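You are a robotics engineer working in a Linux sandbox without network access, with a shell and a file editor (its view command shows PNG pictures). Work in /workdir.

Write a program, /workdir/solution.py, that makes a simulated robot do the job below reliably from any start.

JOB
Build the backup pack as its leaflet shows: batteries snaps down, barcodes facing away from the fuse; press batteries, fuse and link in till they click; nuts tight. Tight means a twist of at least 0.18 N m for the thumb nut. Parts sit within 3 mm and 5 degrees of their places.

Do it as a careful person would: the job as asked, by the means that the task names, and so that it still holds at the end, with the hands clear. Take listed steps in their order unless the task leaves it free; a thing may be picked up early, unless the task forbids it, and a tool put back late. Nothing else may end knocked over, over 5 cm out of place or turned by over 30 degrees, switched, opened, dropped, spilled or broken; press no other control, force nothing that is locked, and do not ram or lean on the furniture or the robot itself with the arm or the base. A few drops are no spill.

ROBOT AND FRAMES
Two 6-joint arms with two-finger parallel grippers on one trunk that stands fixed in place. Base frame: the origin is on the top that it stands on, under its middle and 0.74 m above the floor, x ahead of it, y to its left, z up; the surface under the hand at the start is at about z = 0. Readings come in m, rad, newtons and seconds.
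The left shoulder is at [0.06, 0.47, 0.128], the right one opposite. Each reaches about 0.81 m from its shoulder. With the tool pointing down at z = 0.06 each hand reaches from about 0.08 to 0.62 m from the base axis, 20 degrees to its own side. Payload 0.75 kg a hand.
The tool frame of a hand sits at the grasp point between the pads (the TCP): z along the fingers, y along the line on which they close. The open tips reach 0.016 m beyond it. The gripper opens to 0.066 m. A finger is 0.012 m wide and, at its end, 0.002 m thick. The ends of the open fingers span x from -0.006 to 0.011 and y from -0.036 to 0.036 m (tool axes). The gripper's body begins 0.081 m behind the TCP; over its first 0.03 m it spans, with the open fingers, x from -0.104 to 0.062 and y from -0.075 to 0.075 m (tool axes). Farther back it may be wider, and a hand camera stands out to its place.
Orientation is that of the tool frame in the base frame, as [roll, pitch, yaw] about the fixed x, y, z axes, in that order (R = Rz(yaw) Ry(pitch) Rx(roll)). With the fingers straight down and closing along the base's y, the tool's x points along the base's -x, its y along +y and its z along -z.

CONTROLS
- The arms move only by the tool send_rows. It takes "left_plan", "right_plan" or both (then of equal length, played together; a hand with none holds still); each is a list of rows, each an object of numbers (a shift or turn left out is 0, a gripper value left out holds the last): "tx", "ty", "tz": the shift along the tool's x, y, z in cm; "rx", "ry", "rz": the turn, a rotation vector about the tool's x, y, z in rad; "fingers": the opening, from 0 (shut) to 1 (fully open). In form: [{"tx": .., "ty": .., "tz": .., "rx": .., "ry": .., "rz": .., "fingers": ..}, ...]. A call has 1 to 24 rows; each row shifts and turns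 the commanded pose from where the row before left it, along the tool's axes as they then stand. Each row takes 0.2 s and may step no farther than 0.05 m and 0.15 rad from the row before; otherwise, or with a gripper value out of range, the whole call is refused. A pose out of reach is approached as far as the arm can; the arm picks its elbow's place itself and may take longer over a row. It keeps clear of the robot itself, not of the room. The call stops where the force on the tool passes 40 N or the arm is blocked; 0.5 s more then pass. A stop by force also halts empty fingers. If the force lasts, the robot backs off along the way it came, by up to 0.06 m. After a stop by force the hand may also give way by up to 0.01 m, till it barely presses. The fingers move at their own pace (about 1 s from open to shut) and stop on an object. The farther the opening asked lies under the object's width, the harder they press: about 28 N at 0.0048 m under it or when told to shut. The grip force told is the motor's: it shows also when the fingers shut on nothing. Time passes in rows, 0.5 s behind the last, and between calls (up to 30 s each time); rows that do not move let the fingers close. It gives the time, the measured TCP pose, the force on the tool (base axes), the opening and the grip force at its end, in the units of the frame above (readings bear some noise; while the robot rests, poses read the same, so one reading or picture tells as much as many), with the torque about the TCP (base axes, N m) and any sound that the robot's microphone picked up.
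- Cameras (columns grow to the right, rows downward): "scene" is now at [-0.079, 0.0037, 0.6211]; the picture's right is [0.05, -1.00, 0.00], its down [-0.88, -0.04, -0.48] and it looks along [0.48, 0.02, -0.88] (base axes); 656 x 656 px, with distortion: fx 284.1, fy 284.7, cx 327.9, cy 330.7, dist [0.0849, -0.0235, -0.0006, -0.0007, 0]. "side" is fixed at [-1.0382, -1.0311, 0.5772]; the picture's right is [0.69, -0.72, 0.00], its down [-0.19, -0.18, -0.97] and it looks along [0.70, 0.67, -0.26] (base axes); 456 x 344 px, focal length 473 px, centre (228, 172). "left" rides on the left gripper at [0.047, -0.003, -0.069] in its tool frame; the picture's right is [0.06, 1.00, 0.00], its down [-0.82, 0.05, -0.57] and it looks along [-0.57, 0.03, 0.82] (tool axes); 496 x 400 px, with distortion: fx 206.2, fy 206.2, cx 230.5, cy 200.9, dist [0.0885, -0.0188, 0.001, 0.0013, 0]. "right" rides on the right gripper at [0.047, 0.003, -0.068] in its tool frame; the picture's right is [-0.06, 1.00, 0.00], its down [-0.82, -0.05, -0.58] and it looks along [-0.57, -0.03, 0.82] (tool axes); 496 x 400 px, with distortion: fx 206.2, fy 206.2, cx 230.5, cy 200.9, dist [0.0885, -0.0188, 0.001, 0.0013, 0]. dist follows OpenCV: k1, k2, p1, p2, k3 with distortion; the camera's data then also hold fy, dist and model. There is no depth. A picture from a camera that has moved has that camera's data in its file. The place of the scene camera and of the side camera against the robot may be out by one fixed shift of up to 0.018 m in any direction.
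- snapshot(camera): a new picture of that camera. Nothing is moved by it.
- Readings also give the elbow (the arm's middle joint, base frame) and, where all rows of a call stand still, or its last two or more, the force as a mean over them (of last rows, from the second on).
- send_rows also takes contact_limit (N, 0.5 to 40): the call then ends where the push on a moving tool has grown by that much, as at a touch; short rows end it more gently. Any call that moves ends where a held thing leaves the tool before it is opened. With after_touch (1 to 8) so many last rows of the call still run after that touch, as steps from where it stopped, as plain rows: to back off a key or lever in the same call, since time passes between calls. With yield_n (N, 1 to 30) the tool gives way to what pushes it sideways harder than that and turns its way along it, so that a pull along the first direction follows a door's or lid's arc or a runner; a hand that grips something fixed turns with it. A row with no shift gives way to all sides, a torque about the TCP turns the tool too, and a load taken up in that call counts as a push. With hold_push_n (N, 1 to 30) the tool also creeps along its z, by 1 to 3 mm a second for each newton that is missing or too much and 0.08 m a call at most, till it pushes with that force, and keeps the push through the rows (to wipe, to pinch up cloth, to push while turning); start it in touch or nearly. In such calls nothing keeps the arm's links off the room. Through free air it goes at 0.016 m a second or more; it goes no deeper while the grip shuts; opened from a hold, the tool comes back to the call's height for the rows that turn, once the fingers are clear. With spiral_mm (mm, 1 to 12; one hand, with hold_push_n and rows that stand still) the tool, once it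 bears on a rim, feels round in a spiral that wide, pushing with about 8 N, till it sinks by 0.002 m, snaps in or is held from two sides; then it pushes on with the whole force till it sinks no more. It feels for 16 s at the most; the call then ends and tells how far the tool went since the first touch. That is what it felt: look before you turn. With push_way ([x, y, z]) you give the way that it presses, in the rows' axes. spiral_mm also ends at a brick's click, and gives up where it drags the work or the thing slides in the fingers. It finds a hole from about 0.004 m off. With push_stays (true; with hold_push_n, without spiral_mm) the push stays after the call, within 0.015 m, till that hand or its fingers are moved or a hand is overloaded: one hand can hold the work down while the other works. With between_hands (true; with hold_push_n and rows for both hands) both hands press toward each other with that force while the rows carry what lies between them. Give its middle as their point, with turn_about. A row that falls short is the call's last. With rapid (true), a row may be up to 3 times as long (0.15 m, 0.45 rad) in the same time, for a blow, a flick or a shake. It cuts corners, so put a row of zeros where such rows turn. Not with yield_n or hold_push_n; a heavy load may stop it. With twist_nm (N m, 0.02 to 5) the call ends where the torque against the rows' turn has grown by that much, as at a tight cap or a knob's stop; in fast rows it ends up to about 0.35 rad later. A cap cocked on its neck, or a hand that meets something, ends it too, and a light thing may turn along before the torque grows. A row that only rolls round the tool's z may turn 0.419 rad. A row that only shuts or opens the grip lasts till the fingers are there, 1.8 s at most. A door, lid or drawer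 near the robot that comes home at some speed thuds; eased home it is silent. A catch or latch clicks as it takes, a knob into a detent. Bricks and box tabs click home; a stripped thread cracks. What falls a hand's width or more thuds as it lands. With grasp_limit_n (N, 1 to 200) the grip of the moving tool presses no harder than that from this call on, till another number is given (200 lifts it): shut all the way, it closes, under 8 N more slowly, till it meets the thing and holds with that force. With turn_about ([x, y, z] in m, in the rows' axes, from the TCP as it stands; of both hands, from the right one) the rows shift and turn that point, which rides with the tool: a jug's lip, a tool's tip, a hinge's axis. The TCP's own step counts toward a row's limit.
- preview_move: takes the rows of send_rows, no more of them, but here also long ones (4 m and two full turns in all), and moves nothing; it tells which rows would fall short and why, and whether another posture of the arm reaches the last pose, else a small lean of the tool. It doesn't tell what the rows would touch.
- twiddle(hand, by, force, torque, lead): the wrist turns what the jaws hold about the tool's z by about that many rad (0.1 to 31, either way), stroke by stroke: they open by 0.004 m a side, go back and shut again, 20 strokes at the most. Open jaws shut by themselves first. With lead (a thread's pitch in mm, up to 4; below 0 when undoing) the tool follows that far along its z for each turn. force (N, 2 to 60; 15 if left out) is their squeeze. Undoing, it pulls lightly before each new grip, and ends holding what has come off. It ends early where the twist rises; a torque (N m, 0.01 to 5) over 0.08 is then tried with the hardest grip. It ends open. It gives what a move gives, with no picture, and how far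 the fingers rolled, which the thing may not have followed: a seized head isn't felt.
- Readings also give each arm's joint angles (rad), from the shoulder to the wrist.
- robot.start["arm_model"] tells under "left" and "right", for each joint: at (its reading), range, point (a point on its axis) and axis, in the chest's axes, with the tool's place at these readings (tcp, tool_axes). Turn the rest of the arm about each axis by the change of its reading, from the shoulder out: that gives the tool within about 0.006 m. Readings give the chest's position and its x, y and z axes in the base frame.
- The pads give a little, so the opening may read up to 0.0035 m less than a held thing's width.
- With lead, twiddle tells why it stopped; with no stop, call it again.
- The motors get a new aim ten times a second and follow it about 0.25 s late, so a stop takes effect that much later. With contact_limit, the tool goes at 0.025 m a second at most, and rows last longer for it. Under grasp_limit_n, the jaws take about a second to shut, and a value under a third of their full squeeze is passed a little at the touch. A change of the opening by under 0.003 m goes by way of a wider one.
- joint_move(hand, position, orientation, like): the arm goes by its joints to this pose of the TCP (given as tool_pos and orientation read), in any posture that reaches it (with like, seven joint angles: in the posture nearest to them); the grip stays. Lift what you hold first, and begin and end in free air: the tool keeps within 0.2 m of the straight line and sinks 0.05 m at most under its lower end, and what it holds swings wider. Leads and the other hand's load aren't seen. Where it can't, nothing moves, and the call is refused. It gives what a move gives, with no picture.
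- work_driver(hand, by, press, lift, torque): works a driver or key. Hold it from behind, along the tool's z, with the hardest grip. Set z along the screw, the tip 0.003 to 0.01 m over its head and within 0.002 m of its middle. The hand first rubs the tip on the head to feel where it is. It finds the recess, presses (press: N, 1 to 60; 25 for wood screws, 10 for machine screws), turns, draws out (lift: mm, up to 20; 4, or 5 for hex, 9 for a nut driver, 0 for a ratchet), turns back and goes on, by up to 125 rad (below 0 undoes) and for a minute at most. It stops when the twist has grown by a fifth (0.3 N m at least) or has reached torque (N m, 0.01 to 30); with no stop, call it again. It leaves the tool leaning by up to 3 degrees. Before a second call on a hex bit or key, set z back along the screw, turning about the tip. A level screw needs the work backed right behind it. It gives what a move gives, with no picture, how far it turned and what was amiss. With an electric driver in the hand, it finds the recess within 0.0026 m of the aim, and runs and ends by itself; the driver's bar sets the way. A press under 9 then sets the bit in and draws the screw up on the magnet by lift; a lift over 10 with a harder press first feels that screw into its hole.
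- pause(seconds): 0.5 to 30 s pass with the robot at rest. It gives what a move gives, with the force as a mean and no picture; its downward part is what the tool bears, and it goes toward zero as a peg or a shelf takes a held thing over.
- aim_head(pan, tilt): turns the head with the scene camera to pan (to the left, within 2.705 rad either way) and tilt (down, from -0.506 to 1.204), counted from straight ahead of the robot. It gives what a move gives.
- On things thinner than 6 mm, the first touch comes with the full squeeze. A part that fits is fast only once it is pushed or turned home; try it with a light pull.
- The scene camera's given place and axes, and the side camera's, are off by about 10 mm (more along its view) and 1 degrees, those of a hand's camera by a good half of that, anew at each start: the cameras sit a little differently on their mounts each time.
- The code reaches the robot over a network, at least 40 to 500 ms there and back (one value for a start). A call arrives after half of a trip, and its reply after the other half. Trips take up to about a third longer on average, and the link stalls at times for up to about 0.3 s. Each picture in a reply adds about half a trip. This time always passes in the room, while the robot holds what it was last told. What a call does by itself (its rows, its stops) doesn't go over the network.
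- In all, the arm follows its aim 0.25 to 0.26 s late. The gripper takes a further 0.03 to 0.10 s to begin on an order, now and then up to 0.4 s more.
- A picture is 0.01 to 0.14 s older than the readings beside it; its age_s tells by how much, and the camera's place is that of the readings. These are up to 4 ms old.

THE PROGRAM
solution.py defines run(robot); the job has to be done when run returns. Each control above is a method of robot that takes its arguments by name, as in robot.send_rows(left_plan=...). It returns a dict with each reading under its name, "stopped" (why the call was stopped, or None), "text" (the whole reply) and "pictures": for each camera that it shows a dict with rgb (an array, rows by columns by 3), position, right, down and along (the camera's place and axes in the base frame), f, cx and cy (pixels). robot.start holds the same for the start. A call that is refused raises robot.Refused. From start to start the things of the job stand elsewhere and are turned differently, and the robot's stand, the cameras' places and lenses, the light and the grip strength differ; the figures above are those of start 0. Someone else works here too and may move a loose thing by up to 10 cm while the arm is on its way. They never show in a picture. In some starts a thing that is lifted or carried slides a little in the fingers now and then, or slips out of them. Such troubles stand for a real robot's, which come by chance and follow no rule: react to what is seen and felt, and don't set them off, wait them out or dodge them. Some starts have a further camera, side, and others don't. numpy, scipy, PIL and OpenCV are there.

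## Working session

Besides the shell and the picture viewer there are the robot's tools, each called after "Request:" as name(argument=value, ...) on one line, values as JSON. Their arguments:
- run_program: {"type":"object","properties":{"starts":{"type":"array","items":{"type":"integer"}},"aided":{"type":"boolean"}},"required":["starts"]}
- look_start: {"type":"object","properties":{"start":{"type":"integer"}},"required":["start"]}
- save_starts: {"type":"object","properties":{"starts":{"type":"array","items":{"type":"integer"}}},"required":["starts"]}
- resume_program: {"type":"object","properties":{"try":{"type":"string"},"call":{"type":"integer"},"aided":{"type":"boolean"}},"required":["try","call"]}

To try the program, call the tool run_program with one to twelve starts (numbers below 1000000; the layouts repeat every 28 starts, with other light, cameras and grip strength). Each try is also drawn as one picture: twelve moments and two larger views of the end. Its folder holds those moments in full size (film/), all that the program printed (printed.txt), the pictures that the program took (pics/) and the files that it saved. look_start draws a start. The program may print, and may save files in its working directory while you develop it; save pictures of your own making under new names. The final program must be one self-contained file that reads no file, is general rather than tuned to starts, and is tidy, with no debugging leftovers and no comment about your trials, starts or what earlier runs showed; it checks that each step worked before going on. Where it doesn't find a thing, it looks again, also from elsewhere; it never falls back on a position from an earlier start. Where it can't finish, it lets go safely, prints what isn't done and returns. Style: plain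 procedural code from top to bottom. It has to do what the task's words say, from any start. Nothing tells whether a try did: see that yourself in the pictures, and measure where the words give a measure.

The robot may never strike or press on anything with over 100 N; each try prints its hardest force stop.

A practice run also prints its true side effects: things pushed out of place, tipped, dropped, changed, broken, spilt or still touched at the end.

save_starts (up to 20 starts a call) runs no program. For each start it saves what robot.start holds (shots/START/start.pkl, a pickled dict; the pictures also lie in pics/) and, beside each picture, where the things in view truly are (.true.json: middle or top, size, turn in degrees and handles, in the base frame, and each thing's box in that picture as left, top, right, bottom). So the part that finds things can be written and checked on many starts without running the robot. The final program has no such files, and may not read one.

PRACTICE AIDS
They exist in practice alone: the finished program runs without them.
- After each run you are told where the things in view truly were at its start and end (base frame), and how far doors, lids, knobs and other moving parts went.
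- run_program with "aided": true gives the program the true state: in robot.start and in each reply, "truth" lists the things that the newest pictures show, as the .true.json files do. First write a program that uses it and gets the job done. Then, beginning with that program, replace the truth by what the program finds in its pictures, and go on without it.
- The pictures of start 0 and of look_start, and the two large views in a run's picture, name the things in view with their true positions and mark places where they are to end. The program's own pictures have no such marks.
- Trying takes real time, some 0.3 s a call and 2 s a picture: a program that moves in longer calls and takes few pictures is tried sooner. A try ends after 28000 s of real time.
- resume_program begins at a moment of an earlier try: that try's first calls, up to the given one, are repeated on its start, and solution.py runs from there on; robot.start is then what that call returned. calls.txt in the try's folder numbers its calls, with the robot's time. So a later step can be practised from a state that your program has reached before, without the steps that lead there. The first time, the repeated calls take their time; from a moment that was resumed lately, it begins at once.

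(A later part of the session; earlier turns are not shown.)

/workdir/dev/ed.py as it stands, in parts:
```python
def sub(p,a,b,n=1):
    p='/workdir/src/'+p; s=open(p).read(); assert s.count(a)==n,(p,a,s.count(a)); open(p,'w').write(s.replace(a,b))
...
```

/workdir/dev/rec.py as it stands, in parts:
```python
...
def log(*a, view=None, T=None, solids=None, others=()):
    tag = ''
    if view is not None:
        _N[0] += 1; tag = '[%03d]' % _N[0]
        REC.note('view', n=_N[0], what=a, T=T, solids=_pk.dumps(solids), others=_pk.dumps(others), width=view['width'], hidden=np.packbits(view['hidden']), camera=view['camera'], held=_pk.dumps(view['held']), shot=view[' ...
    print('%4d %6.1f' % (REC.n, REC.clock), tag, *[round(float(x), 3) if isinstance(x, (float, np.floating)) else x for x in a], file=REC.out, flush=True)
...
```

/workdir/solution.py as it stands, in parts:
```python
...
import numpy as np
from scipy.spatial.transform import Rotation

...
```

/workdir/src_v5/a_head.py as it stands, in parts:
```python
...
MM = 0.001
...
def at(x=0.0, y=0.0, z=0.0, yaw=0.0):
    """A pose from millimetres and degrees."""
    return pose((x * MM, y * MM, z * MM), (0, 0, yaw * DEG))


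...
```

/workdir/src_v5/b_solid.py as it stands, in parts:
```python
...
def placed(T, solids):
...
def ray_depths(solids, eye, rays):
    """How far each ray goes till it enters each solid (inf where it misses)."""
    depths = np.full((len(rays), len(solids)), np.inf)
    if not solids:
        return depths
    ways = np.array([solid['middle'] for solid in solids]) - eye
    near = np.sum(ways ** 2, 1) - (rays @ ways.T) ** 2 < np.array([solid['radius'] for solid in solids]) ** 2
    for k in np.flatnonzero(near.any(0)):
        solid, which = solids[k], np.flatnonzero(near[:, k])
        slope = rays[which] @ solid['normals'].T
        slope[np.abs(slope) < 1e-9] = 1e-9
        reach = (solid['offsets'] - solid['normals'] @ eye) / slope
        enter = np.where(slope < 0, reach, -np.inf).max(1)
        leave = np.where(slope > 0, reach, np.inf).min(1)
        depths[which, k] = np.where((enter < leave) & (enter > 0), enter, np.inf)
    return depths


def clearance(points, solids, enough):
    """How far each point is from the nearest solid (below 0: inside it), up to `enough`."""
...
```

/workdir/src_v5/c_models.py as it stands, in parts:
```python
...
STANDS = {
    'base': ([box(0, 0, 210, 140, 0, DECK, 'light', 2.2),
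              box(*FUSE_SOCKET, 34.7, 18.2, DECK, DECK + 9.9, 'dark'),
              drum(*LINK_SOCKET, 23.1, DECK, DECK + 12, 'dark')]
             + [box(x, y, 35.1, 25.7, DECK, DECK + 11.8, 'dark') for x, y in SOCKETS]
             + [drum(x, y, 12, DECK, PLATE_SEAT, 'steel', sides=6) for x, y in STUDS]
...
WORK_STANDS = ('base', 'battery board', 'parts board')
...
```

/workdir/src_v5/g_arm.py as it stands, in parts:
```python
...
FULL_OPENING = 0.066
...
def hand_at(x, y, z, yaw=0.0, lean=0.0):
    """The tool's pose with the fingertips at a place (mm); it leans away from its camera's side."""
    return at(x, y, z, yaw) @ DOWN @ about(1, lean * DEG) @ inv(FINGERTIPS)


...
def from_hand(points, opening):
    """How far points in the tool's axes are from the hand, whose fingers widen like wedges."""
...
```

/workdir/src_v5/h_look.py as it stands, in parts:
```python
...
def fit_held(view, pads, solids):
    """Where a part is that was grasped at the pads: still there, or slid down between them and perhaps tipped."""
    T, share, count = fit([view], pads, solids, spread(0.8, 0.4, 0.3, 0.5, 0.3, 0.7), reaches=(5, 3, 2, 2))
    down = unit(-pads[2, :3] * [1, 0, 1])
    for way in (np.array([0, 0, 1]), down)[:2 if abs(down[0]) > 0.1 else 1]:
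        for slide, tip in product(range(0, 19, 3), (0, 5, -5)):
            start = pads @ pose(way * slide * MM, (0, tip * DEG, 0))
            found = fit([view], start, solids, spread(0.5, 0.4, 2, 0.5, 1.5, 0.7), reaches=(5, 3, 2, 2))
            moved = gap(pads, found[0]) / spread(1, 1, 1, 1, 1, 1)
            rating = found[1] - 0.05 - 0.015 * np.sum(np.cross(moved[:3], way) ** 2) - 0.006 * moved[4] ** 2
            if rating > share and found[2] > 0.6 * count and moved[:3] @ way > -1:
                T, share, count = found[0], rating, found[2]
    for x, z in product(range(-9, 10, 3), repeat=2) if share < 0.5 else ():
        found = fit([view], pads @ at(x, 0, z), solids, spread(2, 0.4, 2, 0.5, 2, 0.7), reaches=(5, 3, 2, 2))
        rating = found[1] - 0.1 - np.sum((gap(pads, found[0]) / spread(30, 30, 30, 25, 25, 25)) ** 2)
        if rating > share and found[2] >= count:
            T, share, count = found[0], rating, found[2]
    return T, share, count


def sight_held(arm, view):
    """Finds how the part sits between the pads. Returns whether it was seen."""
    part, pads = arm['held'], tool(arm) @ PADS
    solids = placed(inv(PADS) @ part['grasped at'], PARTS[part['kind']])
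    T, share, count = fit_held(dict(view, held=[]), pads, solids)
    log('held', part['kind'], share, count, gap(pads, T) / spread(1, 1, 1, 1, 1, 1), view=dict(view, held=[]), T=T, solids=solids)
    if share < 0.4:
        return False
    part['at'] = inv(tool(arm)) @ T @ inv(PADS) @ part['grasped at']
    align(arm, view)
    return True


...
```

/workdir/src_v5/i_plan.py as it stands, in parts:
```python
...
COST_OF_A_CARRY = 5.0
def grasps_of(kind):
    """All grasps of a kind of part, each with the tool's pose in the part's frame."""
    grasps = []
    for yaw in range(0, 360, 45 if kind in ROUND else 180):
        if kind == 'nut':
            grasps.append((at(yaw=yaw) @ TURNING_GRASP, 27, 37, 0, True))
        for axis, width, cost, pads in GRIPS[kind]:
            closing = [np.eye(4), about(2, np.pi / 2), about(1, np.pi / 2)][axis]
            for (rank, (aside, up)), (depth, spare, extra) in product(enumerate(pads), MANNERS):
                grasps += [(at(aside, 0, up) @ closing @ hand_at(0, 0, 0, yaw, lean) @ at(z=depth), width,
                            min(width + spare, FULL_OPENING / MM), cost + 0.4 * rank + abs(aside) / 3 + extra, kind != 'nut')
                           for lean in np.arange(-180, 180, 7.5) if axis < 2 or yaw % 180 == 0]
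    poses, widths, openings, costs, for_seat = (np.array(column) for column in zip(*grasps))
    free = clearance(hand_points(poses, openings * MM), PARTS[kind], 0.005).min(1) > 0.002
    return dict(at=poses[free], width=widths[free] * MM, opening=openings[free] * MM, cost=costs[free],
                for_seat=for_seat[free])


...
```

Request:
run_program(starts=[1,16], aided=true)

```text
start 1: the program ran to its end; ended at 963 s after 468 calls; force stops 0; side effects: none; picture: runs/041_start1/film.png
truly, at the start (base frame, m): backup pack base middle [0.184, -0.003, 0.043], turned -77.0 degrees; clamp plate middle [0.176, -0.241, 0.028], turned -81.0 degrees; backup battery middle [0.195, 0.35, 0.032], turned -90.0 degrees; backup battery middle [0.195, 0.29, 0.032], turned 90.0 degrees; backup battery middle [0.195, 0.23, 0.032], turned -90.0 degrees; backup battery middle [0.14, 0.35, 0.032], turned 90.0 degrees; backup battery middle [0.14, 0.29, 0.032], turned -90.0 degrees; backup battery middle [0.14, 0.23, 0.032], turned -90.0 degrees; thumb nut middle [0.116, -0.281, 0.016], turned 99.0 degrees; thumb nut middle [0.123, -0.327, 0.016], turned 99.0 degrees; fuse carrier middle [0.1, -0.182, 0.025], turned -81.0 degrees; link plug middle [0.109, -0.233, 0.027], turned 99.0 degrees; backup pack leaflet middle [0.402, 0.011, 0.133], turned -89.0 degrees; vacuum head leaflet middle [0.621, 0.02, 0.133], turned -90.0 degrees; yellow t-shirt middle [0.315, 0.52, 0.011], its own corners (two of the hem, then the upper outer ends) [[0.435, 0.543, 0.013], [0.433, 0.478, 0.009], [0.347, 0.449, 0.009], [0.348, 0.592, 0.011]], the middle of its top edge [0.44, 0.522, 0.008], 27% lying open; clamp board middle [0.143, -0.246, 0.009], turned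 -81.0 degrees
truly, at the end (base frame, m): backup pack base middle [0.182, -0.002, 0.043], turned -76.0 degrees; clamp plate middle [0.202, 0.003, 0.081], turned -77.0 degrees; backup battery middle [0.212, 0.051, 0.045], turned -77.0 degrees; backup battery middle [0.222, 0.008, 0.045], turned -77.0 degrees; backup battery middle [0.232, -0.035, 0.045], turned -76.0 degrees; backup battery middle [0.171, 0.041, 0.045], turned -77.0 degrees; backup battery middle [0.181, -0.002, 0.045], turned -76.0 degrees; backup battery middle [0.192, -0.044, 0.045], turned -76.0 degrees; thumb nut middle [0.221, -0.077, 0.082], turned -74.0 degrees; thumb nut middle [0.182, 0.083, 0.082], turned 139.0 degrees; fuse carrier middle [0.125, 0.026, 0.038], turned -76.0 degrees; link plug middle [0.144, -0.052, 0.039], turned 103.0 degrees; battery board middle [0.16, 0.29, 0.011], turned -90.0 degrees; clamp board middle [0.143, -0.246, 0.009], turned -81.0 degrees; yellow t-shirt middle [0.315, 0.52, 0.011], its own corners (two of the hem, then the upper outer ends) [[0.435, 0.543, 0.013], [0.433, 0.478, 0.009], [0.347, 0.449, 0.009], [0.348, 0.592, 0.011]], the middle of its top edge [0.44, 0.522, 0.008], 27% lying open; teal t-shirt middle [0.366, -0.48, 0.011], its own corners (two of the hem, then the upper outer ends) [[0.485, -0.457, 0.013], [0.483, -0.522, 0.009], [0.397, -0.551, 0.009], [0.398, -0.408, 0.011]], the middle of its top edge [0.491, -0.478, 0.008], 28% lying open
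the battery is not where it was
the battery has slipped out of the fingers
the plate is not where it was
The backup pack is built.

start 16: the program ran to its end; ended at 890 s after 484 calls; force stops 0; side effects: none; picture: runs/041_start16/film.png
truly, at the start (base frame, m): backup pack base middle [0.15, -0.013, 0.043], turned -87.0 degrees; clamp plate middle [0.178, -0.244, 0.028], turned -69.0 degrees; backup battery middle [0.192, 0.348, 0.032], turned -87.0 degrees; backup battery middle [0.195, 0.288, 0.032], turned 93.0 degrees; backup battery middle [0.198, 0.228, 0.032], turned -87.0 degrees; backup battery middle [0.137, 0.345, 0.032], turned 93.0 degrees; backup battery middle [0.14, 0.285, 0.032], turned -87.0 degrees; backup battery middle [0.143, 0.226, 0.032], turned -87.0 degrees; thumb nut middle [0.128, -0.295, 0.016], turned 111.0 degrees; thumb nut middle [0.145, -0.339, 0.016], turned 111.0 degrees; fuse carrier middle [0.093, -0.202, 0.025], turned -69.0 degrees; link plug middle [0.111, -0.25, 0.027], turned 111.0 degrees; backup pack leaflet middle [0.389, -0.057, 0.133], turned -96.0 degrees; yellow t-shirt middle [0.315, 0.52, 0.011], its own corners (two of the hem, then the upper outer ends) [[0.435, 0.543, 0.013], [0.433, 0.478, 0.009], [0.347, 0.449, 0.009], [0.348, 0.592, 0.011]], the middle of its top edge [0.44, 0.522, 0.008], 27% lying open; clamp board middle [0.148, -0.256, 0.009], turned -69.0 degrees; vacuum head leaflet middle [0.621, 0.02, 0.133], turned -90.0 degrees
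truly, at the end (base frame, m): backup pack base middle [0.15, -0.014, 0.043], turned -87.0 degrees; clamp plate middle [0.169, -0.014, 0.081], turned -87.0 degrees; backup battery middle [0.189, 0.032, 0.045], turned -87.0 degrees; backup battery middle [0.191, -0.012, 0.045], turned -88.0 degrees; backup battery middle [0.193, -0.056, 0.045], turned -87.0 degrees; backup battery middle [0.147, 0.03, 0.045], turned -87.0 degrees; backup battery middle [0.149, -0.014, 0.045], turned -87.0 degrees; backup battery middle [0.151, -0.058, 0.045], turned -87.0 degrees; thumb nut middle [0.174, -0.095, 0.082], turned -27.0 degrees; thumb nut middle [0.165, 0.069, 0.082], turned -19.0 degrees; fuse carrier middle [0.099, 0.023, 0.038], turned -87.0 degrees; link plug middle [0.103, -0.057, 0.039], turned 93.0 degrees; battery board middle [0.16, 0.287, 0.011], turned -88.0 degrees; clamp board middle [0.148, -0.257, 0.009], turned -69.0 degrees; yellow t-shirt middle [0.315, 0.52, 0.011], its own corners (two of the hem, then the upper outer ends) [[0.435, 0.543, 0.013], [0.433, 0.478, 0.009], [0.347, 0.449, 0.009], [0.348, 0.592, 0.011]], the middle of its top edge [0.44, 0.522, 0.008], 27% lying open; teal t-shirt middle [0.366, -0.48, 0.011], its own corners (two of the hem, then the upper outer ends) [[0.485, -0.457, 0.013], [0.483, -0.522, 0.009], [0.397, -0.551, 0.009], [0.398, -0.408, 0.011]], the middle of its top edge [0.491, -0.478, 0.008], 28% lying open
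the battery is not where it was
the battery has slipped out of the fingers
the plate is not where it was
The backup pack is built.
```

```bash
cd /workdir; for s in 1 16; do grep -m16 ' stand ' runs/041_start$s/log.txt | cut -c1-100; grep -A9 'SHIFTED' runs/041_start$s/log.txt | cut -c1-130; done | head -100
```

```text
   7   11.0 [001] stand base 0.881 [174.     6.28 -13.36] -76.51
   7   11.0 [002] stand battery board 0.962 [146.89 297.55 -13.6 ] -89.389
   7   11.0 [003] stand parts board 0.905 [ 136.14 -236.73   -9.42] -80.386
   7   11.0 [004] stand leaflet 0.908 [304.24  19.8   -7.55] -87.909
  29   49.7 [023] stand base 0.877 [173.88   5.21 -12.46] -76.564
  29   49.7 [024] stand battery board 0.943 [146.27 295.89 -11.4 ] -89.357
  29   49.7 [025] stand parts board 0.926 [ 135.86 -237.47   -8.69] -80.434
  29   49.7 [026] stand leaflet 0.875 [303.55  19.15  -5.93] -88.206
  31   55.5 [027] stand base 0.877 [174.79   7.18 -14.94] -76.583
  31   55.5 [028] stand battery board 0.958 [147.71 298.85 -15.11] -89.31
  31   55.5 [029] stand parts board 0.889 [ 136.51 -235.89   -9.93] -80.367
  31   55.5 [030] stand leaflet 0.885 [304.82  20.84  -9.15] -88.04
  33   61.0 [031] stand base 0.881 [173.81   6.25 -13.07] -76.512
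  33   61.0 [032] stand battery board 0.96 [146.79 297.51 -13.52] -89.316
  33   61.0 [033] stand parts board 0.91 [ 135.94 -236.65   -9.06] -80.363
  33   61.0 [034] stand leaflet 0.902 [304.14  20.26  -7.23] -88.149
  44   87.0  SHIFTED base [ 8.79 50.95  0.  ]
  47   94.9 [046] held battery 0.955 44 [-0.13  0.19  0.02 -0.06 -0.03  0.05]
  47   94.9 [047] sight base 0.543 204 [  4.81 -19.98   0.15  -1.28  -0.15   0.16] unlike 0.13
  49   98.0 [048] held battery 0.956 44 [-0.08  0.1   0.01 -0.   -0.02  0.04]
  49   98.0 [049] sight base 0.921 424 [44.09 -1.98 -0.02  0.57  0.2  -0.08] unlike 0.067
  51  102.1 [050] held battery 0.948 43 [-0.15  0.07  0.    0.01 -0.02 -0.01]
  51  102.1 [051] sight base 0.925 449 [ 0.35 -0.54  0.39  0.22  0.01  0.12] unlike 0.046
  52  104.5  settle [-1.41  0.9   1.36  0.08  0.07 -0.3 ]
  53  105.7  settle [-0.83  0.62  0.46 -0.27  0.01 -0.13]
  54  107.5  entered battery [-0.33  0.97  7.03  0.17  0.15 -0.1 ] [0.8 1.2 2.7] TRUE [0.224, 0.007, 0.052] yaw -78.0 tilt 1 foot 
--
  78  147.1  SHIFTED battery board [ 4.62 77.68  0.  ]
  80  152.6 [067] sight battery board 0.528 138 [ 20.44 -10.82   0.06   0.08   0.05  -2.82] unlike 0.191
  80  152.6 [068] part battery 0.0 0 0.011 [ 0.  0.  0. -0.  0. -0.]
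  82  155.7 [069] sight battery board 0.506 130 [-1.13 -0.51 -0.32  0.07  0.05 -0.09] unlike 0.044
  82  155.7 [070] part battery 0.001 0 0.001 [ 0.01  0.   -0.   -0.    0.   -0.  ]
  84  158.2 [071] sight battery board 0.507 131 [-0.07 -0.26 -0.03 -0.06 -0.05  0.01] unlike 0.002
  84  158.2 [072] part battery 0.001 0 0.002 [ 0.02  0.01 -0.   -0.    0.   -0.01]
  84  158.2  TROUBLE the battery is not where it was
  86  163.7 [073] stand base 0.874 [173.84   6.23 -13.09] -76.553
  86  163.7 [074] stand battery board 0.919 [146.64 297.21 -13.47] -89.338
--
 188  374.2  SHIFTED parts board [ 15.38 -89.86   0.  ]
 190  376.0 [133] sight parts board 0.424 136 [-43.85  -1.36  -1.06   0.23  -0.54   4.59] unlike 0.127
 190  376.0 [134] part plate 0.334 85 0.046 [ 2.22  1.77 -0.26 -0.47  0.23  4.59]
 192  379.7 [135] sight parts board 0.35 118 [-35.44  -0.66  -1.45   0.43  -0.6    4.57] unlike 0.136
 192  379.7 [136] part plate 0.328 102 0.035 [ 0.7  10.85 -0.34 -0.51  0.51  4.6 ]
 194  382.2 [137] sight parts board 0.343 116 [-35.42  -0.62  -1.33   0.22  -0.55   4.66] unlike 0.135
 194  382.2 [138] part plate 0.301 94 0.037 [ 1.25  6.95 -0.33 -0.4   0.48  4.69]
 194  382.2  TROUBLE the plate is not where it was
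 196  385.9 [139] stand base 0.847 [174.32   6.32 -13.81] -76.451
 196  385.9 [140] stand battery board 0.991 [145.91 296.84 -12.61] -89.265
   7   10.0 [001] stand base 0.871 [156.28 -21.57 -12.95] -86.796
   7   10.0 [002] stand battery board 0.936 [165.29 277.15  -8.81] -87.514
   7   10.0 [003] stand parts board 0.952 [ 153.45 -262.45  -10.38] -69.129
   7   10.0 [004] stand leaflet 0.635 [295.81 -50.34   2.89] -95.903
  29   42.2 [023] stand base 0.873 [156.66 -20.32 -13.83] -86.823
  29   42.2 [024] stand battery board 0.902 [164.97 277.76  -6.74] -87.579
  29   42.2 [025] stand parts board 0.94 [ 153.65 -260.89  -12.46] -69.148
  29   42.2 [026] stand leaflet 0.616 [296.22 -48.54   1.37] -96.006
  31   49.9 [027] stand base 0.875 [155.36 -22.44 -12.38] -86.698
  31   49.9 [028] stand battery board 0.942 [164.65 276.34 -10.61] -87.44
  31   49.9 [029] stand parts board 0.954 [ 152.66 -263.61   -8.48] -69.117
  31   49.9 [030] stand leaflet 0.637 [295.   -51.91   3.28] -95.788
  33   56.4 [031] stand base 0.871 [156.48 -21.71 -13.46] -86.818
  33   56.4 [032] stand battery board 0.93 [165.12 276.93  -8.43] -87.464
  33   56.4 [033] stand parts board 0.953 [ 153.44 -262.45  -10.37] -69.148
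  33   56.4 [034] stand leaflet 0.629 [295.79 -50.4    2.89] -95.891
  44   80.6  SHIFTED base [15.32 42.42  0.  ]
  47   87.6 [046] held battery 0.896 54 [ 0.92 -0.11  0.05  0.19  0.05 -0.15]
  47   87.6 [047] sight base 0.593 202 [39.49 24.03  0.87 -0.73 -0.73  2.38] unlike 0.123
  49   90.9 [048] held battery 0.829 50 [ 0.92 -0.15  0.06  0.21  0.03 -0.16]
  49   90.9 [049] sight base 0.858 232 [ -1.35 -38.66   0.02  -0.45  -0.26   0.13] unlike 0.082
  51   94.6 [050] held battery 0.904 55 [ 0.93 -0.18  0.07  0.21  0.03 -0.13]
  51   94.6 [051] sight base 0.871 340 [ 1.9  -0.31  0.68  0.46  0.32  0.08] unlike 0.044
  52   96.5  settle [-1.67 -0.04 -0.7   0.14 -0.29 -0.43]
  53   97.5  settle [-0.68  1.76  0.7  -0.46 -0.02 -0.02]
  54   98.5  settle [-0.97 -1.13 -1.11  0.22 -0.14  0.15]
--
  80  134.0  SHIFTED battery board [ 7.5  73.37  0.  ]
  82  138.8 [067] sight battery board 0.482 101 [ 16.43 -17.28   0.5    0.16  -0.7   -4.9 ] unlike 0.195
  82  138.8 [068] part battery 0.0 0 0.006 [ 0.  0.  0.  0. -0.  0.]
  84  141.3 [069] sight battery board 0.476 104 [-2.16  0.01 -0.03 -0.05  0.28  0.35] unlike 0.049
  84  141.3 [070] part battery 0.0 0 0.004 [ 0.  0.  0. -0.  0. -0.]
  86  143.5 [071] sight battery board 0.481 106 [ 0.08 -0.   -0.08  0.02 -0.06 -0.03] unlike 0.003
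  86  143.5 [072] part battery 0.001 0 0.002 [-0.01 -0.   -0.    0.   -0.    0.  ]
  86  143.5  TROUBLE the battery is not where it was
  88  148.4 [073] stand base 0.863 [156.32 -21.71 -13.15] -86.802
  88  148.4 [074] stand battery board 0.931 [165.36 277.19  -9.59] -87.561
--
 183  335.6  SHIFTED parts board [ 21.37 -93.73   0.  ]
 185  340.1 [131] sight base 0.679 94 [-1.19  3.99 -5.41  1.48  1.5   0.46] unlike 0.187
 185  340.1 [132] part battery 0.0 0 0.231 [0. 0. 0. 0. 0. 0.]
 187  342.7 [133] sight base 0.758 277 [-1.46  0.81  1.98  0.18 -0.45  1.1 ] unlike 0.103
 187  342.7 [134] part battery 0.928 51 0.879 [ 0.52  0.02  0.02 -0.09 -0.1   0.42]
 188  344.5  settle [-1.71 -0.64 -2.68  0.36 -0.17 -0.34]
 189  346.1  at grasp [-1.42 -1.52 -1.78  0.3  -0.02  0.12] [-0.3  0.3  1.4]
 190  347.1  gripped 16.1 [-1.38 -1.25 -1.38  0.18 -0.15 -0.13] [-0.9  0.9  0.7]
 191  348.5  detour [np.float64(-29.7), np.float64(7.5)]
 194  357.0 [135] held battery 0.722 67 [-1.87  0.1   2.07  0.16 -0.78 -0.12]
```

```bash
cd /workdir; cat > dev/final.py <<'EOF'
"""src -> solution.py without the development lines, and some static checks."""
import glob,re,ast,builtins,sys
text=''.join(open(f).read() for f in sorted(glob.glob('/workdir/src/[a-z]_*.py')))
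lines=[l for l in text.split('\n') if not re.match(r'\s*(if len\(ways\) > 1: )?(log|log_reply|checkpoint|injected)\(',l)]
text=re.sub(r'\n{4,}','\n\n\n','\n'.join(lines)).rstrip()+'\n'
text=re.sub(r'\n+(# -{20,} )',r'\n\n\n\1',text)
open('/workdir/solution.py','w').write(text)
tree=ast.parse(text)
top={n.name for n in tree.body if isinstance(n,(ast.FunctionDef,ast.ClassDef))}|{t.id for n in tree.body if isinstance(n,ast.Assign) for t in ast.walk(n) if isinstance(t,ast.Name) and isinstance(t.ctx,ast.Store) and t.id.isupper()}
loads=[n.id for n in ast.walk(tree) if isinstance(n,ast.Name) and isinstance(n.ctx,ast.Load)]
print('unused top-level:',sorted(top-set(loads)))
known=top|set(dir(builtins))|{'np','cv2','Rotation','product'}
for f in tree.body:
    if isinstance(f,ast.FunctionDef):
        st={n.id for n in ast.walk(f) if isinstance(n,ast.Name) and isinstance(n.ctx,ast.Store)}|{a.arg for a in ast.walk(f) if isinstance(a,ast.arg)}|{h.name for h in ast.walk(f) if isinstance(h,ast.ExceptHandler) and h.name}
        ld={n.id for n in ast.walk(f) if isinstance(n,ast.Name) and isinstance(n.ctx,ast.Load)}
        if ld-st-known: print('UNDEFINED',f.name,ld-st-known)
        if st-ld-{'_'}: print('unused',f.name,st-ld-{'_'})
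        if st&top: print('shadows',f.name,st&top)
for i,l in enumerate(text.split('\n'),1):
    if len(l)>120: print('long',i,len(l))
print(text.count('\n'),'lines')
EOF
python3 dev/final.py; grep -n "print(" solution.py
```

```text
unused top-level: ['run']
shadows ray_depths {'enter'}
unused sight_held {'count'}
long 584 121
long 623 121
long 1206 125
long 1262 121
long 1348 122
long 1644 123
long 1663 121
long 1759 129
1985 lines
1448:                print(trouble)
1751:        print(trouble)
1812:    print(f"the {part['kind']} is nowhere to be seen")
1914:            print(trouble)
1936:            print(trouble)
1971:            print(trouble)
1973:    print('Not done: ' + ', '.join(name for name, *_ in steps) if steps else 'The backup pack is built.')
1984:        print(trouble)
```

```bash
cd /workdir; for n in 584 623 1206 1262 1348 1644 1663 1759; do sed -n "${n}p" solution.py; done; grep -n "arm\['force'\]\|'posture'\|'twist'\|'trying'\|'jammed'" solution.py | wc -l
```

```text
    """Poses of a part, unlike each other and one of them upright, whose hulls best fill the rims seen from some eyes."""
        (u0, v0), (u1, v1) = np.clip([corners.min(0) - 6, corners.max(0) + 7], 0, view['hidden'].shape[::-1]).astype(int)
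                            min(width + spare, FULL_OPENING / MM), cost + 0.4 * rank + abs(aside) / 3 + extra, kind != 'nut')
        free[clear] = np.minimum(free[clear], from_hand(inside, openings[clear, None].astype(np.float32)).min(1) + 0.001)
        carries = np.array([(costs[:, np.isfinite(row)] + row[np.isfinite(row)]).min(1, initial=np.inf) for row in costs])
# The wrist's torque that shows a nut to be tight (0.18 N m, with the wrist's friction and a margin), and the one aimed at.
    """Turns the gripped nut on in small steps, never back. Returns whether it has twice borne the twist that it must."""
    return min(WORK_STANDS, key=lambda stand: clearance(spot[None] * [1, 1, 0], placed(world[stand], STANDS[stand][:1]), 1.0)[0])
13
```

```bash
cd /workdir/dev; python3 - <<'EOF'
from ed import *
sub('f_loose.py','"""Poses of a part, unlike each other and one of them upright, whose hulls best fill the rims seen from some eyes."""','"""Unlike poses of a part, one of them upright, whose hulls best fill the rims seen from some eyes."""')
sub('f_loose.py',"""        (u0, v0), (u1, v1) = np.clip([corners.min(0) - 6, corners.max(0) + 7], 0, view['hidden'].shape[::-1]).astype(int)
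""","""        size = view['hidden'].shape[::-1]
        (u0, v0), (u1, v1) = np.clip([corners.min(0) - 6, corners.max(0) + 7], 0, size).astype(int)
""")
sub('i_plan.py',"""                grasps += [(at(aside, 0, up) @ closing @ hand_at(0, 0, 0, yaw, lean) @ at(z=depth), width,
                            min(width + spare, FULL_OPENING / MM), cost + 0.4 * rank + abs(aside) / 3 + extra, kind != 'nut')
""","""                opening, total = min(width + spare, FULL_OPENING / MM), cost + 0.4 * rank + abs(aside) / 3 + extra
                grasps += [(at(aside, 0, up) @ closing @ hand_at(0, 0, 0, yaw, lean) @ at(z=depth),
                            width, opening, total, kind != 'nut')
""")
sub('i_plan.py',"""        free[clear] = np.minimum(free[clear], from_hand(inside, openings[clear, None].astype(np.float32)).min(1) + 0.001)
""","""        nearest = from_hand(inside, openings[clear, None].astype(np.float32)).min(1)
        free[clear] = np.minimum(free[clear], nearest + 0.001)
""")
sub('i_plan.py',"""        carries = np.array([(costs[:, np.isfinite(row)] + row[np.isfinite(row)]).min(1, initial=np.inf) for row in costs])
        carries += COST_OF_A_CARRY
""","""        carries = np.array([(costs[:, np.isfinite(row)] + row[np.isfinite(row)]).min(1, initial=np.inf)
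                            for row in costs]) + COST_OF_A_CARRY
""")
sub('j_handle.py',"""# The wrist's torque that shows a nut to be tight (0.18 N m, with the wrist's friction and a margin), and the one aimed at.
""","""# The wrist's torque that shows a nut to be tight (0.18 N m plus friction and a margin), and the one aimed at.
""")
sub('j_handle.py','"""Turns the gripped nut on in small steps, never back. Returns whether it has twice borne the twist that it must."""','"""Turns the gripped nut on in small steps, never back. Returns whether it has twice borne enough twist."""')
sub('k_job.py',"""    return min(WORK_STANDS, key=lambda stand: clearance(spot[None] * [1, 1, 0], placed(world[stand], STANDS[stand][:1]), 1.0)[0])
""","""    below = spot[None] * [1, 1, 0]
    return min(WORK_STANDS, key=lambda stand: clearance(below, placed(world[stand], STANDS[stand][:1]), 1.0)[0])
""")
sub('b_solid.py',"""        enter = np.where(slope < 0, reach, -np.inf).max(1)
        leave = np.where(slope > 0, reach, np.inf).min(1)
        depths[which, k] = np.where((enter < leave) & (enter > 0), enter, np.inf)
""","""        way_in = np.where(slope < 0, reach, -np.inf).max(1)
        way_out = np.where(slope > 0, reach, np.inf).min(1)
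        depths[which, k] = np.where((way_in < way_out) & (way_in > 0), way_in, np.inf)
""")
sub('h_look.py',"    T, share, count = fit_held(dict(view, held=[]), pads, solids)\n    log('held', part['kind'], share, count,","    T, share = fit_held(dict(view, held=[]), pads, solids)\n    log('held', part['kind'], share,")
sub('h_look.py',"""            T, share, count = found[0], rating, found[2]
    return T, share, count""","""            T, share, count = found[0], rating, found[2]
    return T, share""")
sub('h_look.py','''"""Where a part is that was grasped at the pads: still there, or slid down between them and perhaps tipped."""''','''"""Where a part is that was grasped at the pads, and how well that fits. It may have slid down and tipped."""''')
EOF
python3 final.py; cp -r ../src ../src_v6
```

```text
unused top-level: ['run']
1989 lines
```

Request:
run_program(starts=[200])

```text
start 200: the program ran to its end; ended at 759 s after 394 calls; force stops 0; side effects: none; picture: runs/042_start200/film.png
truly, at the start (base frame, m): backup pack base middle [0.172, 0.007, 0.043], turned -78.0 degrees; clamp plate middle [0.179, -0.235, 0.028], turned -93.0 degrees; backup battery middle [0.194, 0.347, 0.032], turned -88.0 degrees; backup battery middle [0.196, 0.287, 0.032], turned 92.0 degrees; backup battery middle [0.198, 0.227, 0.032], turned -88.0 degrees; backup battery middle [0.139, 0.345, 0.032], turned 92.0 degrees; backup battery middle [0.141, 0.285, 0.032], turned -88.0 degrees; backup battery middle [0.143, 0.225, 0.032], turned -88.0 degrees; thumb nut middle [0.112, -0.262, 0.016], turned 87.0 degrees; thumb nut middle [0.11, -0.309, 0.016], turned 87.0 degrees; fuse carrier middle [0.117, -0.162, 0.025], turned -93.0 degrees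; link plug middle [0.115, -0.214, 0.027], turned 87.0 degrees; backup pack leaflet middle [0.39, 0.035, 0.133], turned -88.0 degrees; battery board middle [0.161, 0.286, 0.011], turned -88.0 degrees; yellow t-shirt middle [0.315, 0.52, 0.011], its own corners (two of the hem, then the upper outer ends) [[0.435, 0.543, 0.013], [0.433, 0.478, 0.009], [0.347, 0.449, 0.009], [0.348, 0.592, 0.011]], the middle of its top edge [0.44, 0.522, 0.008], 27% lying open; clamp board middle [0.146, -0.233, 0.009], turned -93.0 degrees
truly, at the end (base frame, m): backup pack base middle [0.172, 0.007, 0.043], turned -78.0 degrees; clamp plate middle [0.191, 0.01, 0.081], turned -78.0 degrees; backup battery middle [0.203, 0.059, 0.045], turned -78.0 degrees; backup battery middle [0.212, 0.015, 0.045], turned -78.0 degrees; backup battery middle [0.221, -0.028, 0.045], turned -78.0 degrees; backup battery middle [0.162, 0.05, 0.045], turned -78.0 degrees; backup battery middle [0.171, 0.007, 0.045], turned -77.0 degrees; backup battery middle [0.18, -0.036, 0.045], turned -78.0 degrees; thumb nut middle [0.208, -0.069, 0.082], turned -16.0 degrees; thumb nut middle [0.174, 0.091, 0.082], turned 6.0 degrees; fuse carrier middle [0.115, 0.036, 0.038], turned -78.0 degrees; link plug middle [0.132, -0.042, 0.039], turned 102.0 degrees; battery board middle [0.161, 0.286, 0.011], turned -88.0 degrees; clamp board middle [0.146, -0.233, 0.009], turned -93.0 degrees; teal t-shirt middle [0.366, -0.48, 0.011], its own corners (two of the hem, then the upper outer ends) [[0.485, -0.457, 0.013], [0.483, -0.522, 0.009], [0.397, -0.551, 0.009], [0.398, -0.408, 0.011]], the middle of its top edge [0.491, -0.478, 0.008], 28% lying open; yellow t-shirt middle [0.315, 0.52, 0.011], its own corners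 (two of the hem, then the upper outer ends) [[0.435, 0.543, 0.013], [0.433, 0.478, 0.009], [0.347, 0.449, 0.009], [0.348, 0.592, 0.011]], the middle of its top edge [0.44, 0.522, 0.008], 27% lying open
the nut is not where it was
The backup pack is built.
```

View /workdir/runs/042_start200/film.png

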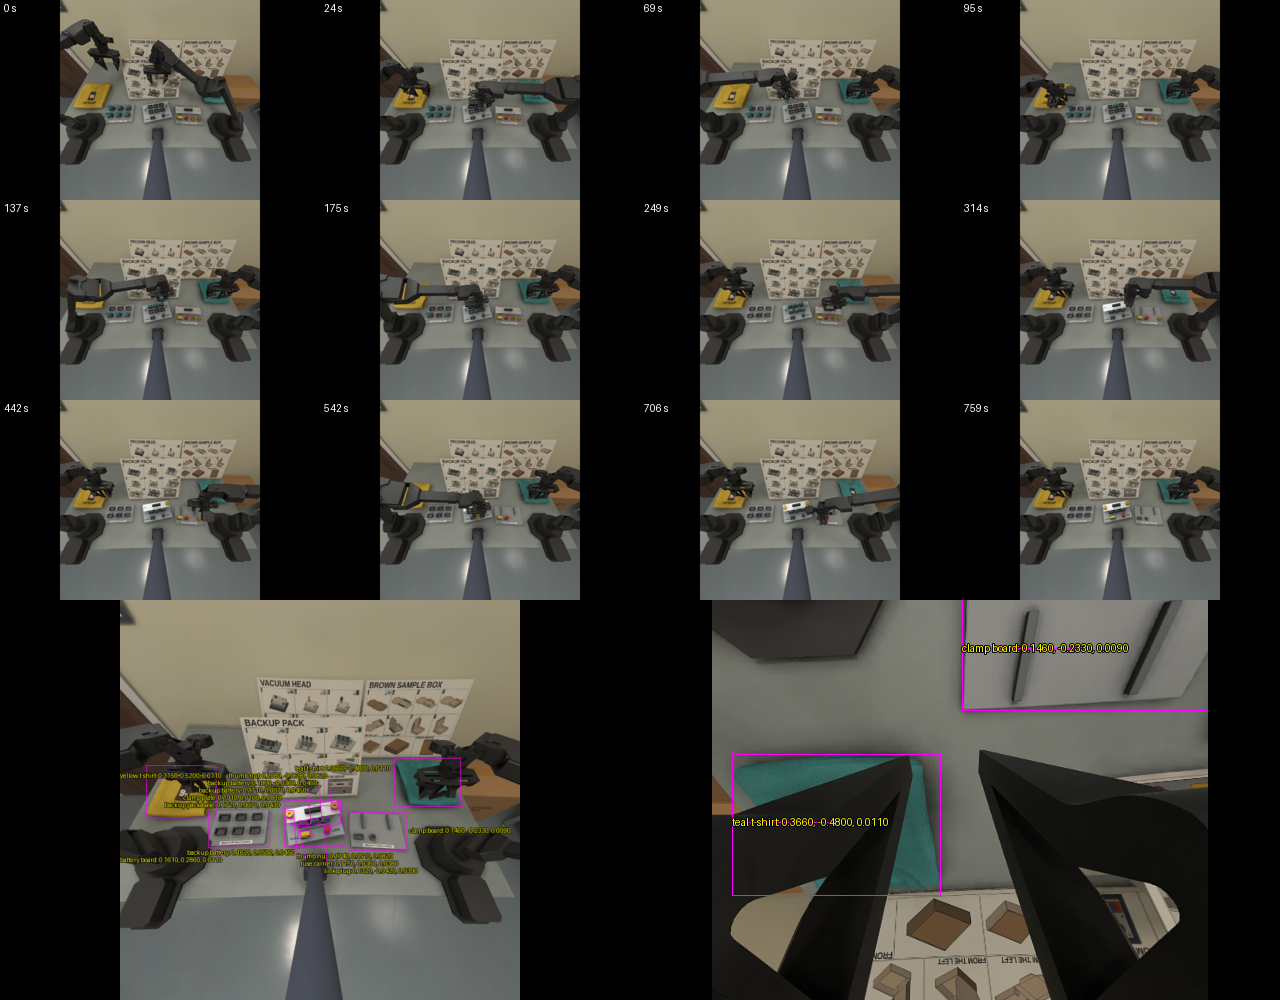

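```bash
cd /workdir; ls runs/042_start200 runs/042_start200/film; ls runs/042_start200/pics | wc -l; head -5 runs/042_start200/calls.txt | cut -c1-300
```

```text
runs/042_start200:
calls.txt
film
film.png
pics
printed.txt
solution.py

runs/042_start200/film:
00_0s.png
01_24s.png
02_69s.png
03_95s.png
04_137s.png
05_175s.png
06_249s.png
07_314s.png
08_442s.png
09_542s.png
10_706s.png
11_759s.png
152
1 1.1 s send_rows
2 2.0 s joint_move
3 4.6 s send_rows
4 5.7 s send_rows
5 6.7 s joint_move
```

```bash
cd /workdir/runs/042_start200; ls pics | grep png | tr '\n' ' '; grep -n snapshot calls.txt | awk '{print $1,$2}' | tr '\n' ';' | cut -c1-1500; cat ../../dev/mont.py
```

```text
000_left.png 000_right.png 000_scene.png 000_side.png 008_scene.png 010_left.png 013_left.png 015_right.png 017_right.png 020_right.png 022_right.png 025_right.png 029_left.png 031_left.png 034_left.png 038_left.png 040_left.png 049_left.png 051_left.png 054_left.png 062_left.png 065_left.png 068_left.png 070_left.png 078_left.png 080_left.png 090_left.png 093_left.png 100_left.png 108_left.png 110_left.png 113_left.png 120_left.png 122_left.png 130_left.png 132_left.png 135_left.png 137_left.png 145_left.png 154_left.png 156_left.png 163_left.png 171_left.png 174_right.png 181_right.png 183_right.png 193_right.png 196_right.png 198_right.png 204_right.png 222_right.png 268_right.png 281_right.png 285_right.png 287_right.png 289_right.png 292_scene.png 295_right.png 297_right.png 299_right.png 302_right.png 305_right.png 312_right.png 321_left.png 327_left.png 329_left.png 347_left.png 393_left.png 406_left.png 409_right.png 416_right.png 418_right.png 425_right.png 427_right.png 433_right.png 441_right.png 7:7 10.7;9:9 14.4;11:11 16.1;13:13 18.1;15:15 20.0;17:17 24.2;19:19 28.0;21:21 31.3;24:24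 38.1;26:26 42.1;28:28 45.3;31:31 54.3;33:33 56.7;40:40 71.5;42:42 73.4;44:44 75.2;51:51 85.0;53:53 89.3;55:55 95.5;57:57 98.0;63:63 107.8;65:65 110.4;73:73 121.8;75:75 127.2;81:81 137.4;88:88 147.6;90:90 152.0;92:92 155.3;98:98 165.8;100:100 167.8;107:107 177.7;109:109 182.1;111:111 185.9;113:113 188.6;120:120 202.8;128:128 214.2;130:130 219.5;136:136 229.2;143:143 239.2;146:146 246.7;152:152 257.6;154:154 260.3;163:163 273.1;165:165 281.4;167:167 284.1;173:173 294.7;189:189 322.0;231:231 407.6;243:243 423.9;246:246 444.7;248:248 447.4;250:250 449.6;253:253 460.0;256:256 471.4;258:258 476.3;260:260 481.9;262:262 486.7;265:265 510.8;271:271 521.9;279:279 542.1;285:285 551.9;287:287 553.9;304:304 588.2;347:347 675.1;360:360 693.0;363:363 701.6;369:369 711.0;371:371 713.8;378:378 724.1;380:380 732.8;386:386 742.1;393:393 753.2;
import cv2,numpy as np,sys,glob,os
def mont(ims,out,cols=3,names=None):
    H=max(i.shape[0] for i in ims);W=max(i.shape[1] for i in ims)
    rows=(len(ims)+cols-1)//cols
    M=np.zeros((rows*H,cols*W,3),np.uint8)
    for k,i in enumerate(ims):
        i=i.copy()
        if i.ndim==2: i=cv2.cvtColor(i,cv2.COLOR_GRAY2BGR)
        if names: cv2.putText(i,str(names[k]),(3,14),0,0.5,(0,255,255),1)
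        M[k//cols*H:k//cols*H+i.shape[0],k%cols*W:k%cols*W+i.shape[1]]=i
    cv2.imwrite(out,M)
if __name__=='__main__':
    out=sys.argv[1];cols=int(sys.argv[2]);fs=sys.argv[3:]
    ims=[cv2.imread(f) for f in fs]
    if os.environ.get('ROT'): ims=[cv2.rotate(i,cv2.ROTATE_180) for i in ims]
    mont(ims,out,cols,[os.path.basename(f) for f in fs])
```

```bash
cd /workdir/runs/042_start200/pics; ROT=1 python3 ../../../dev/mont.py /workdir/tmp/m.png 3 285_right.png 287_right.png 289_right.png 305_right.png 295_right.png 312_right.png
```

```text
(no output)
```

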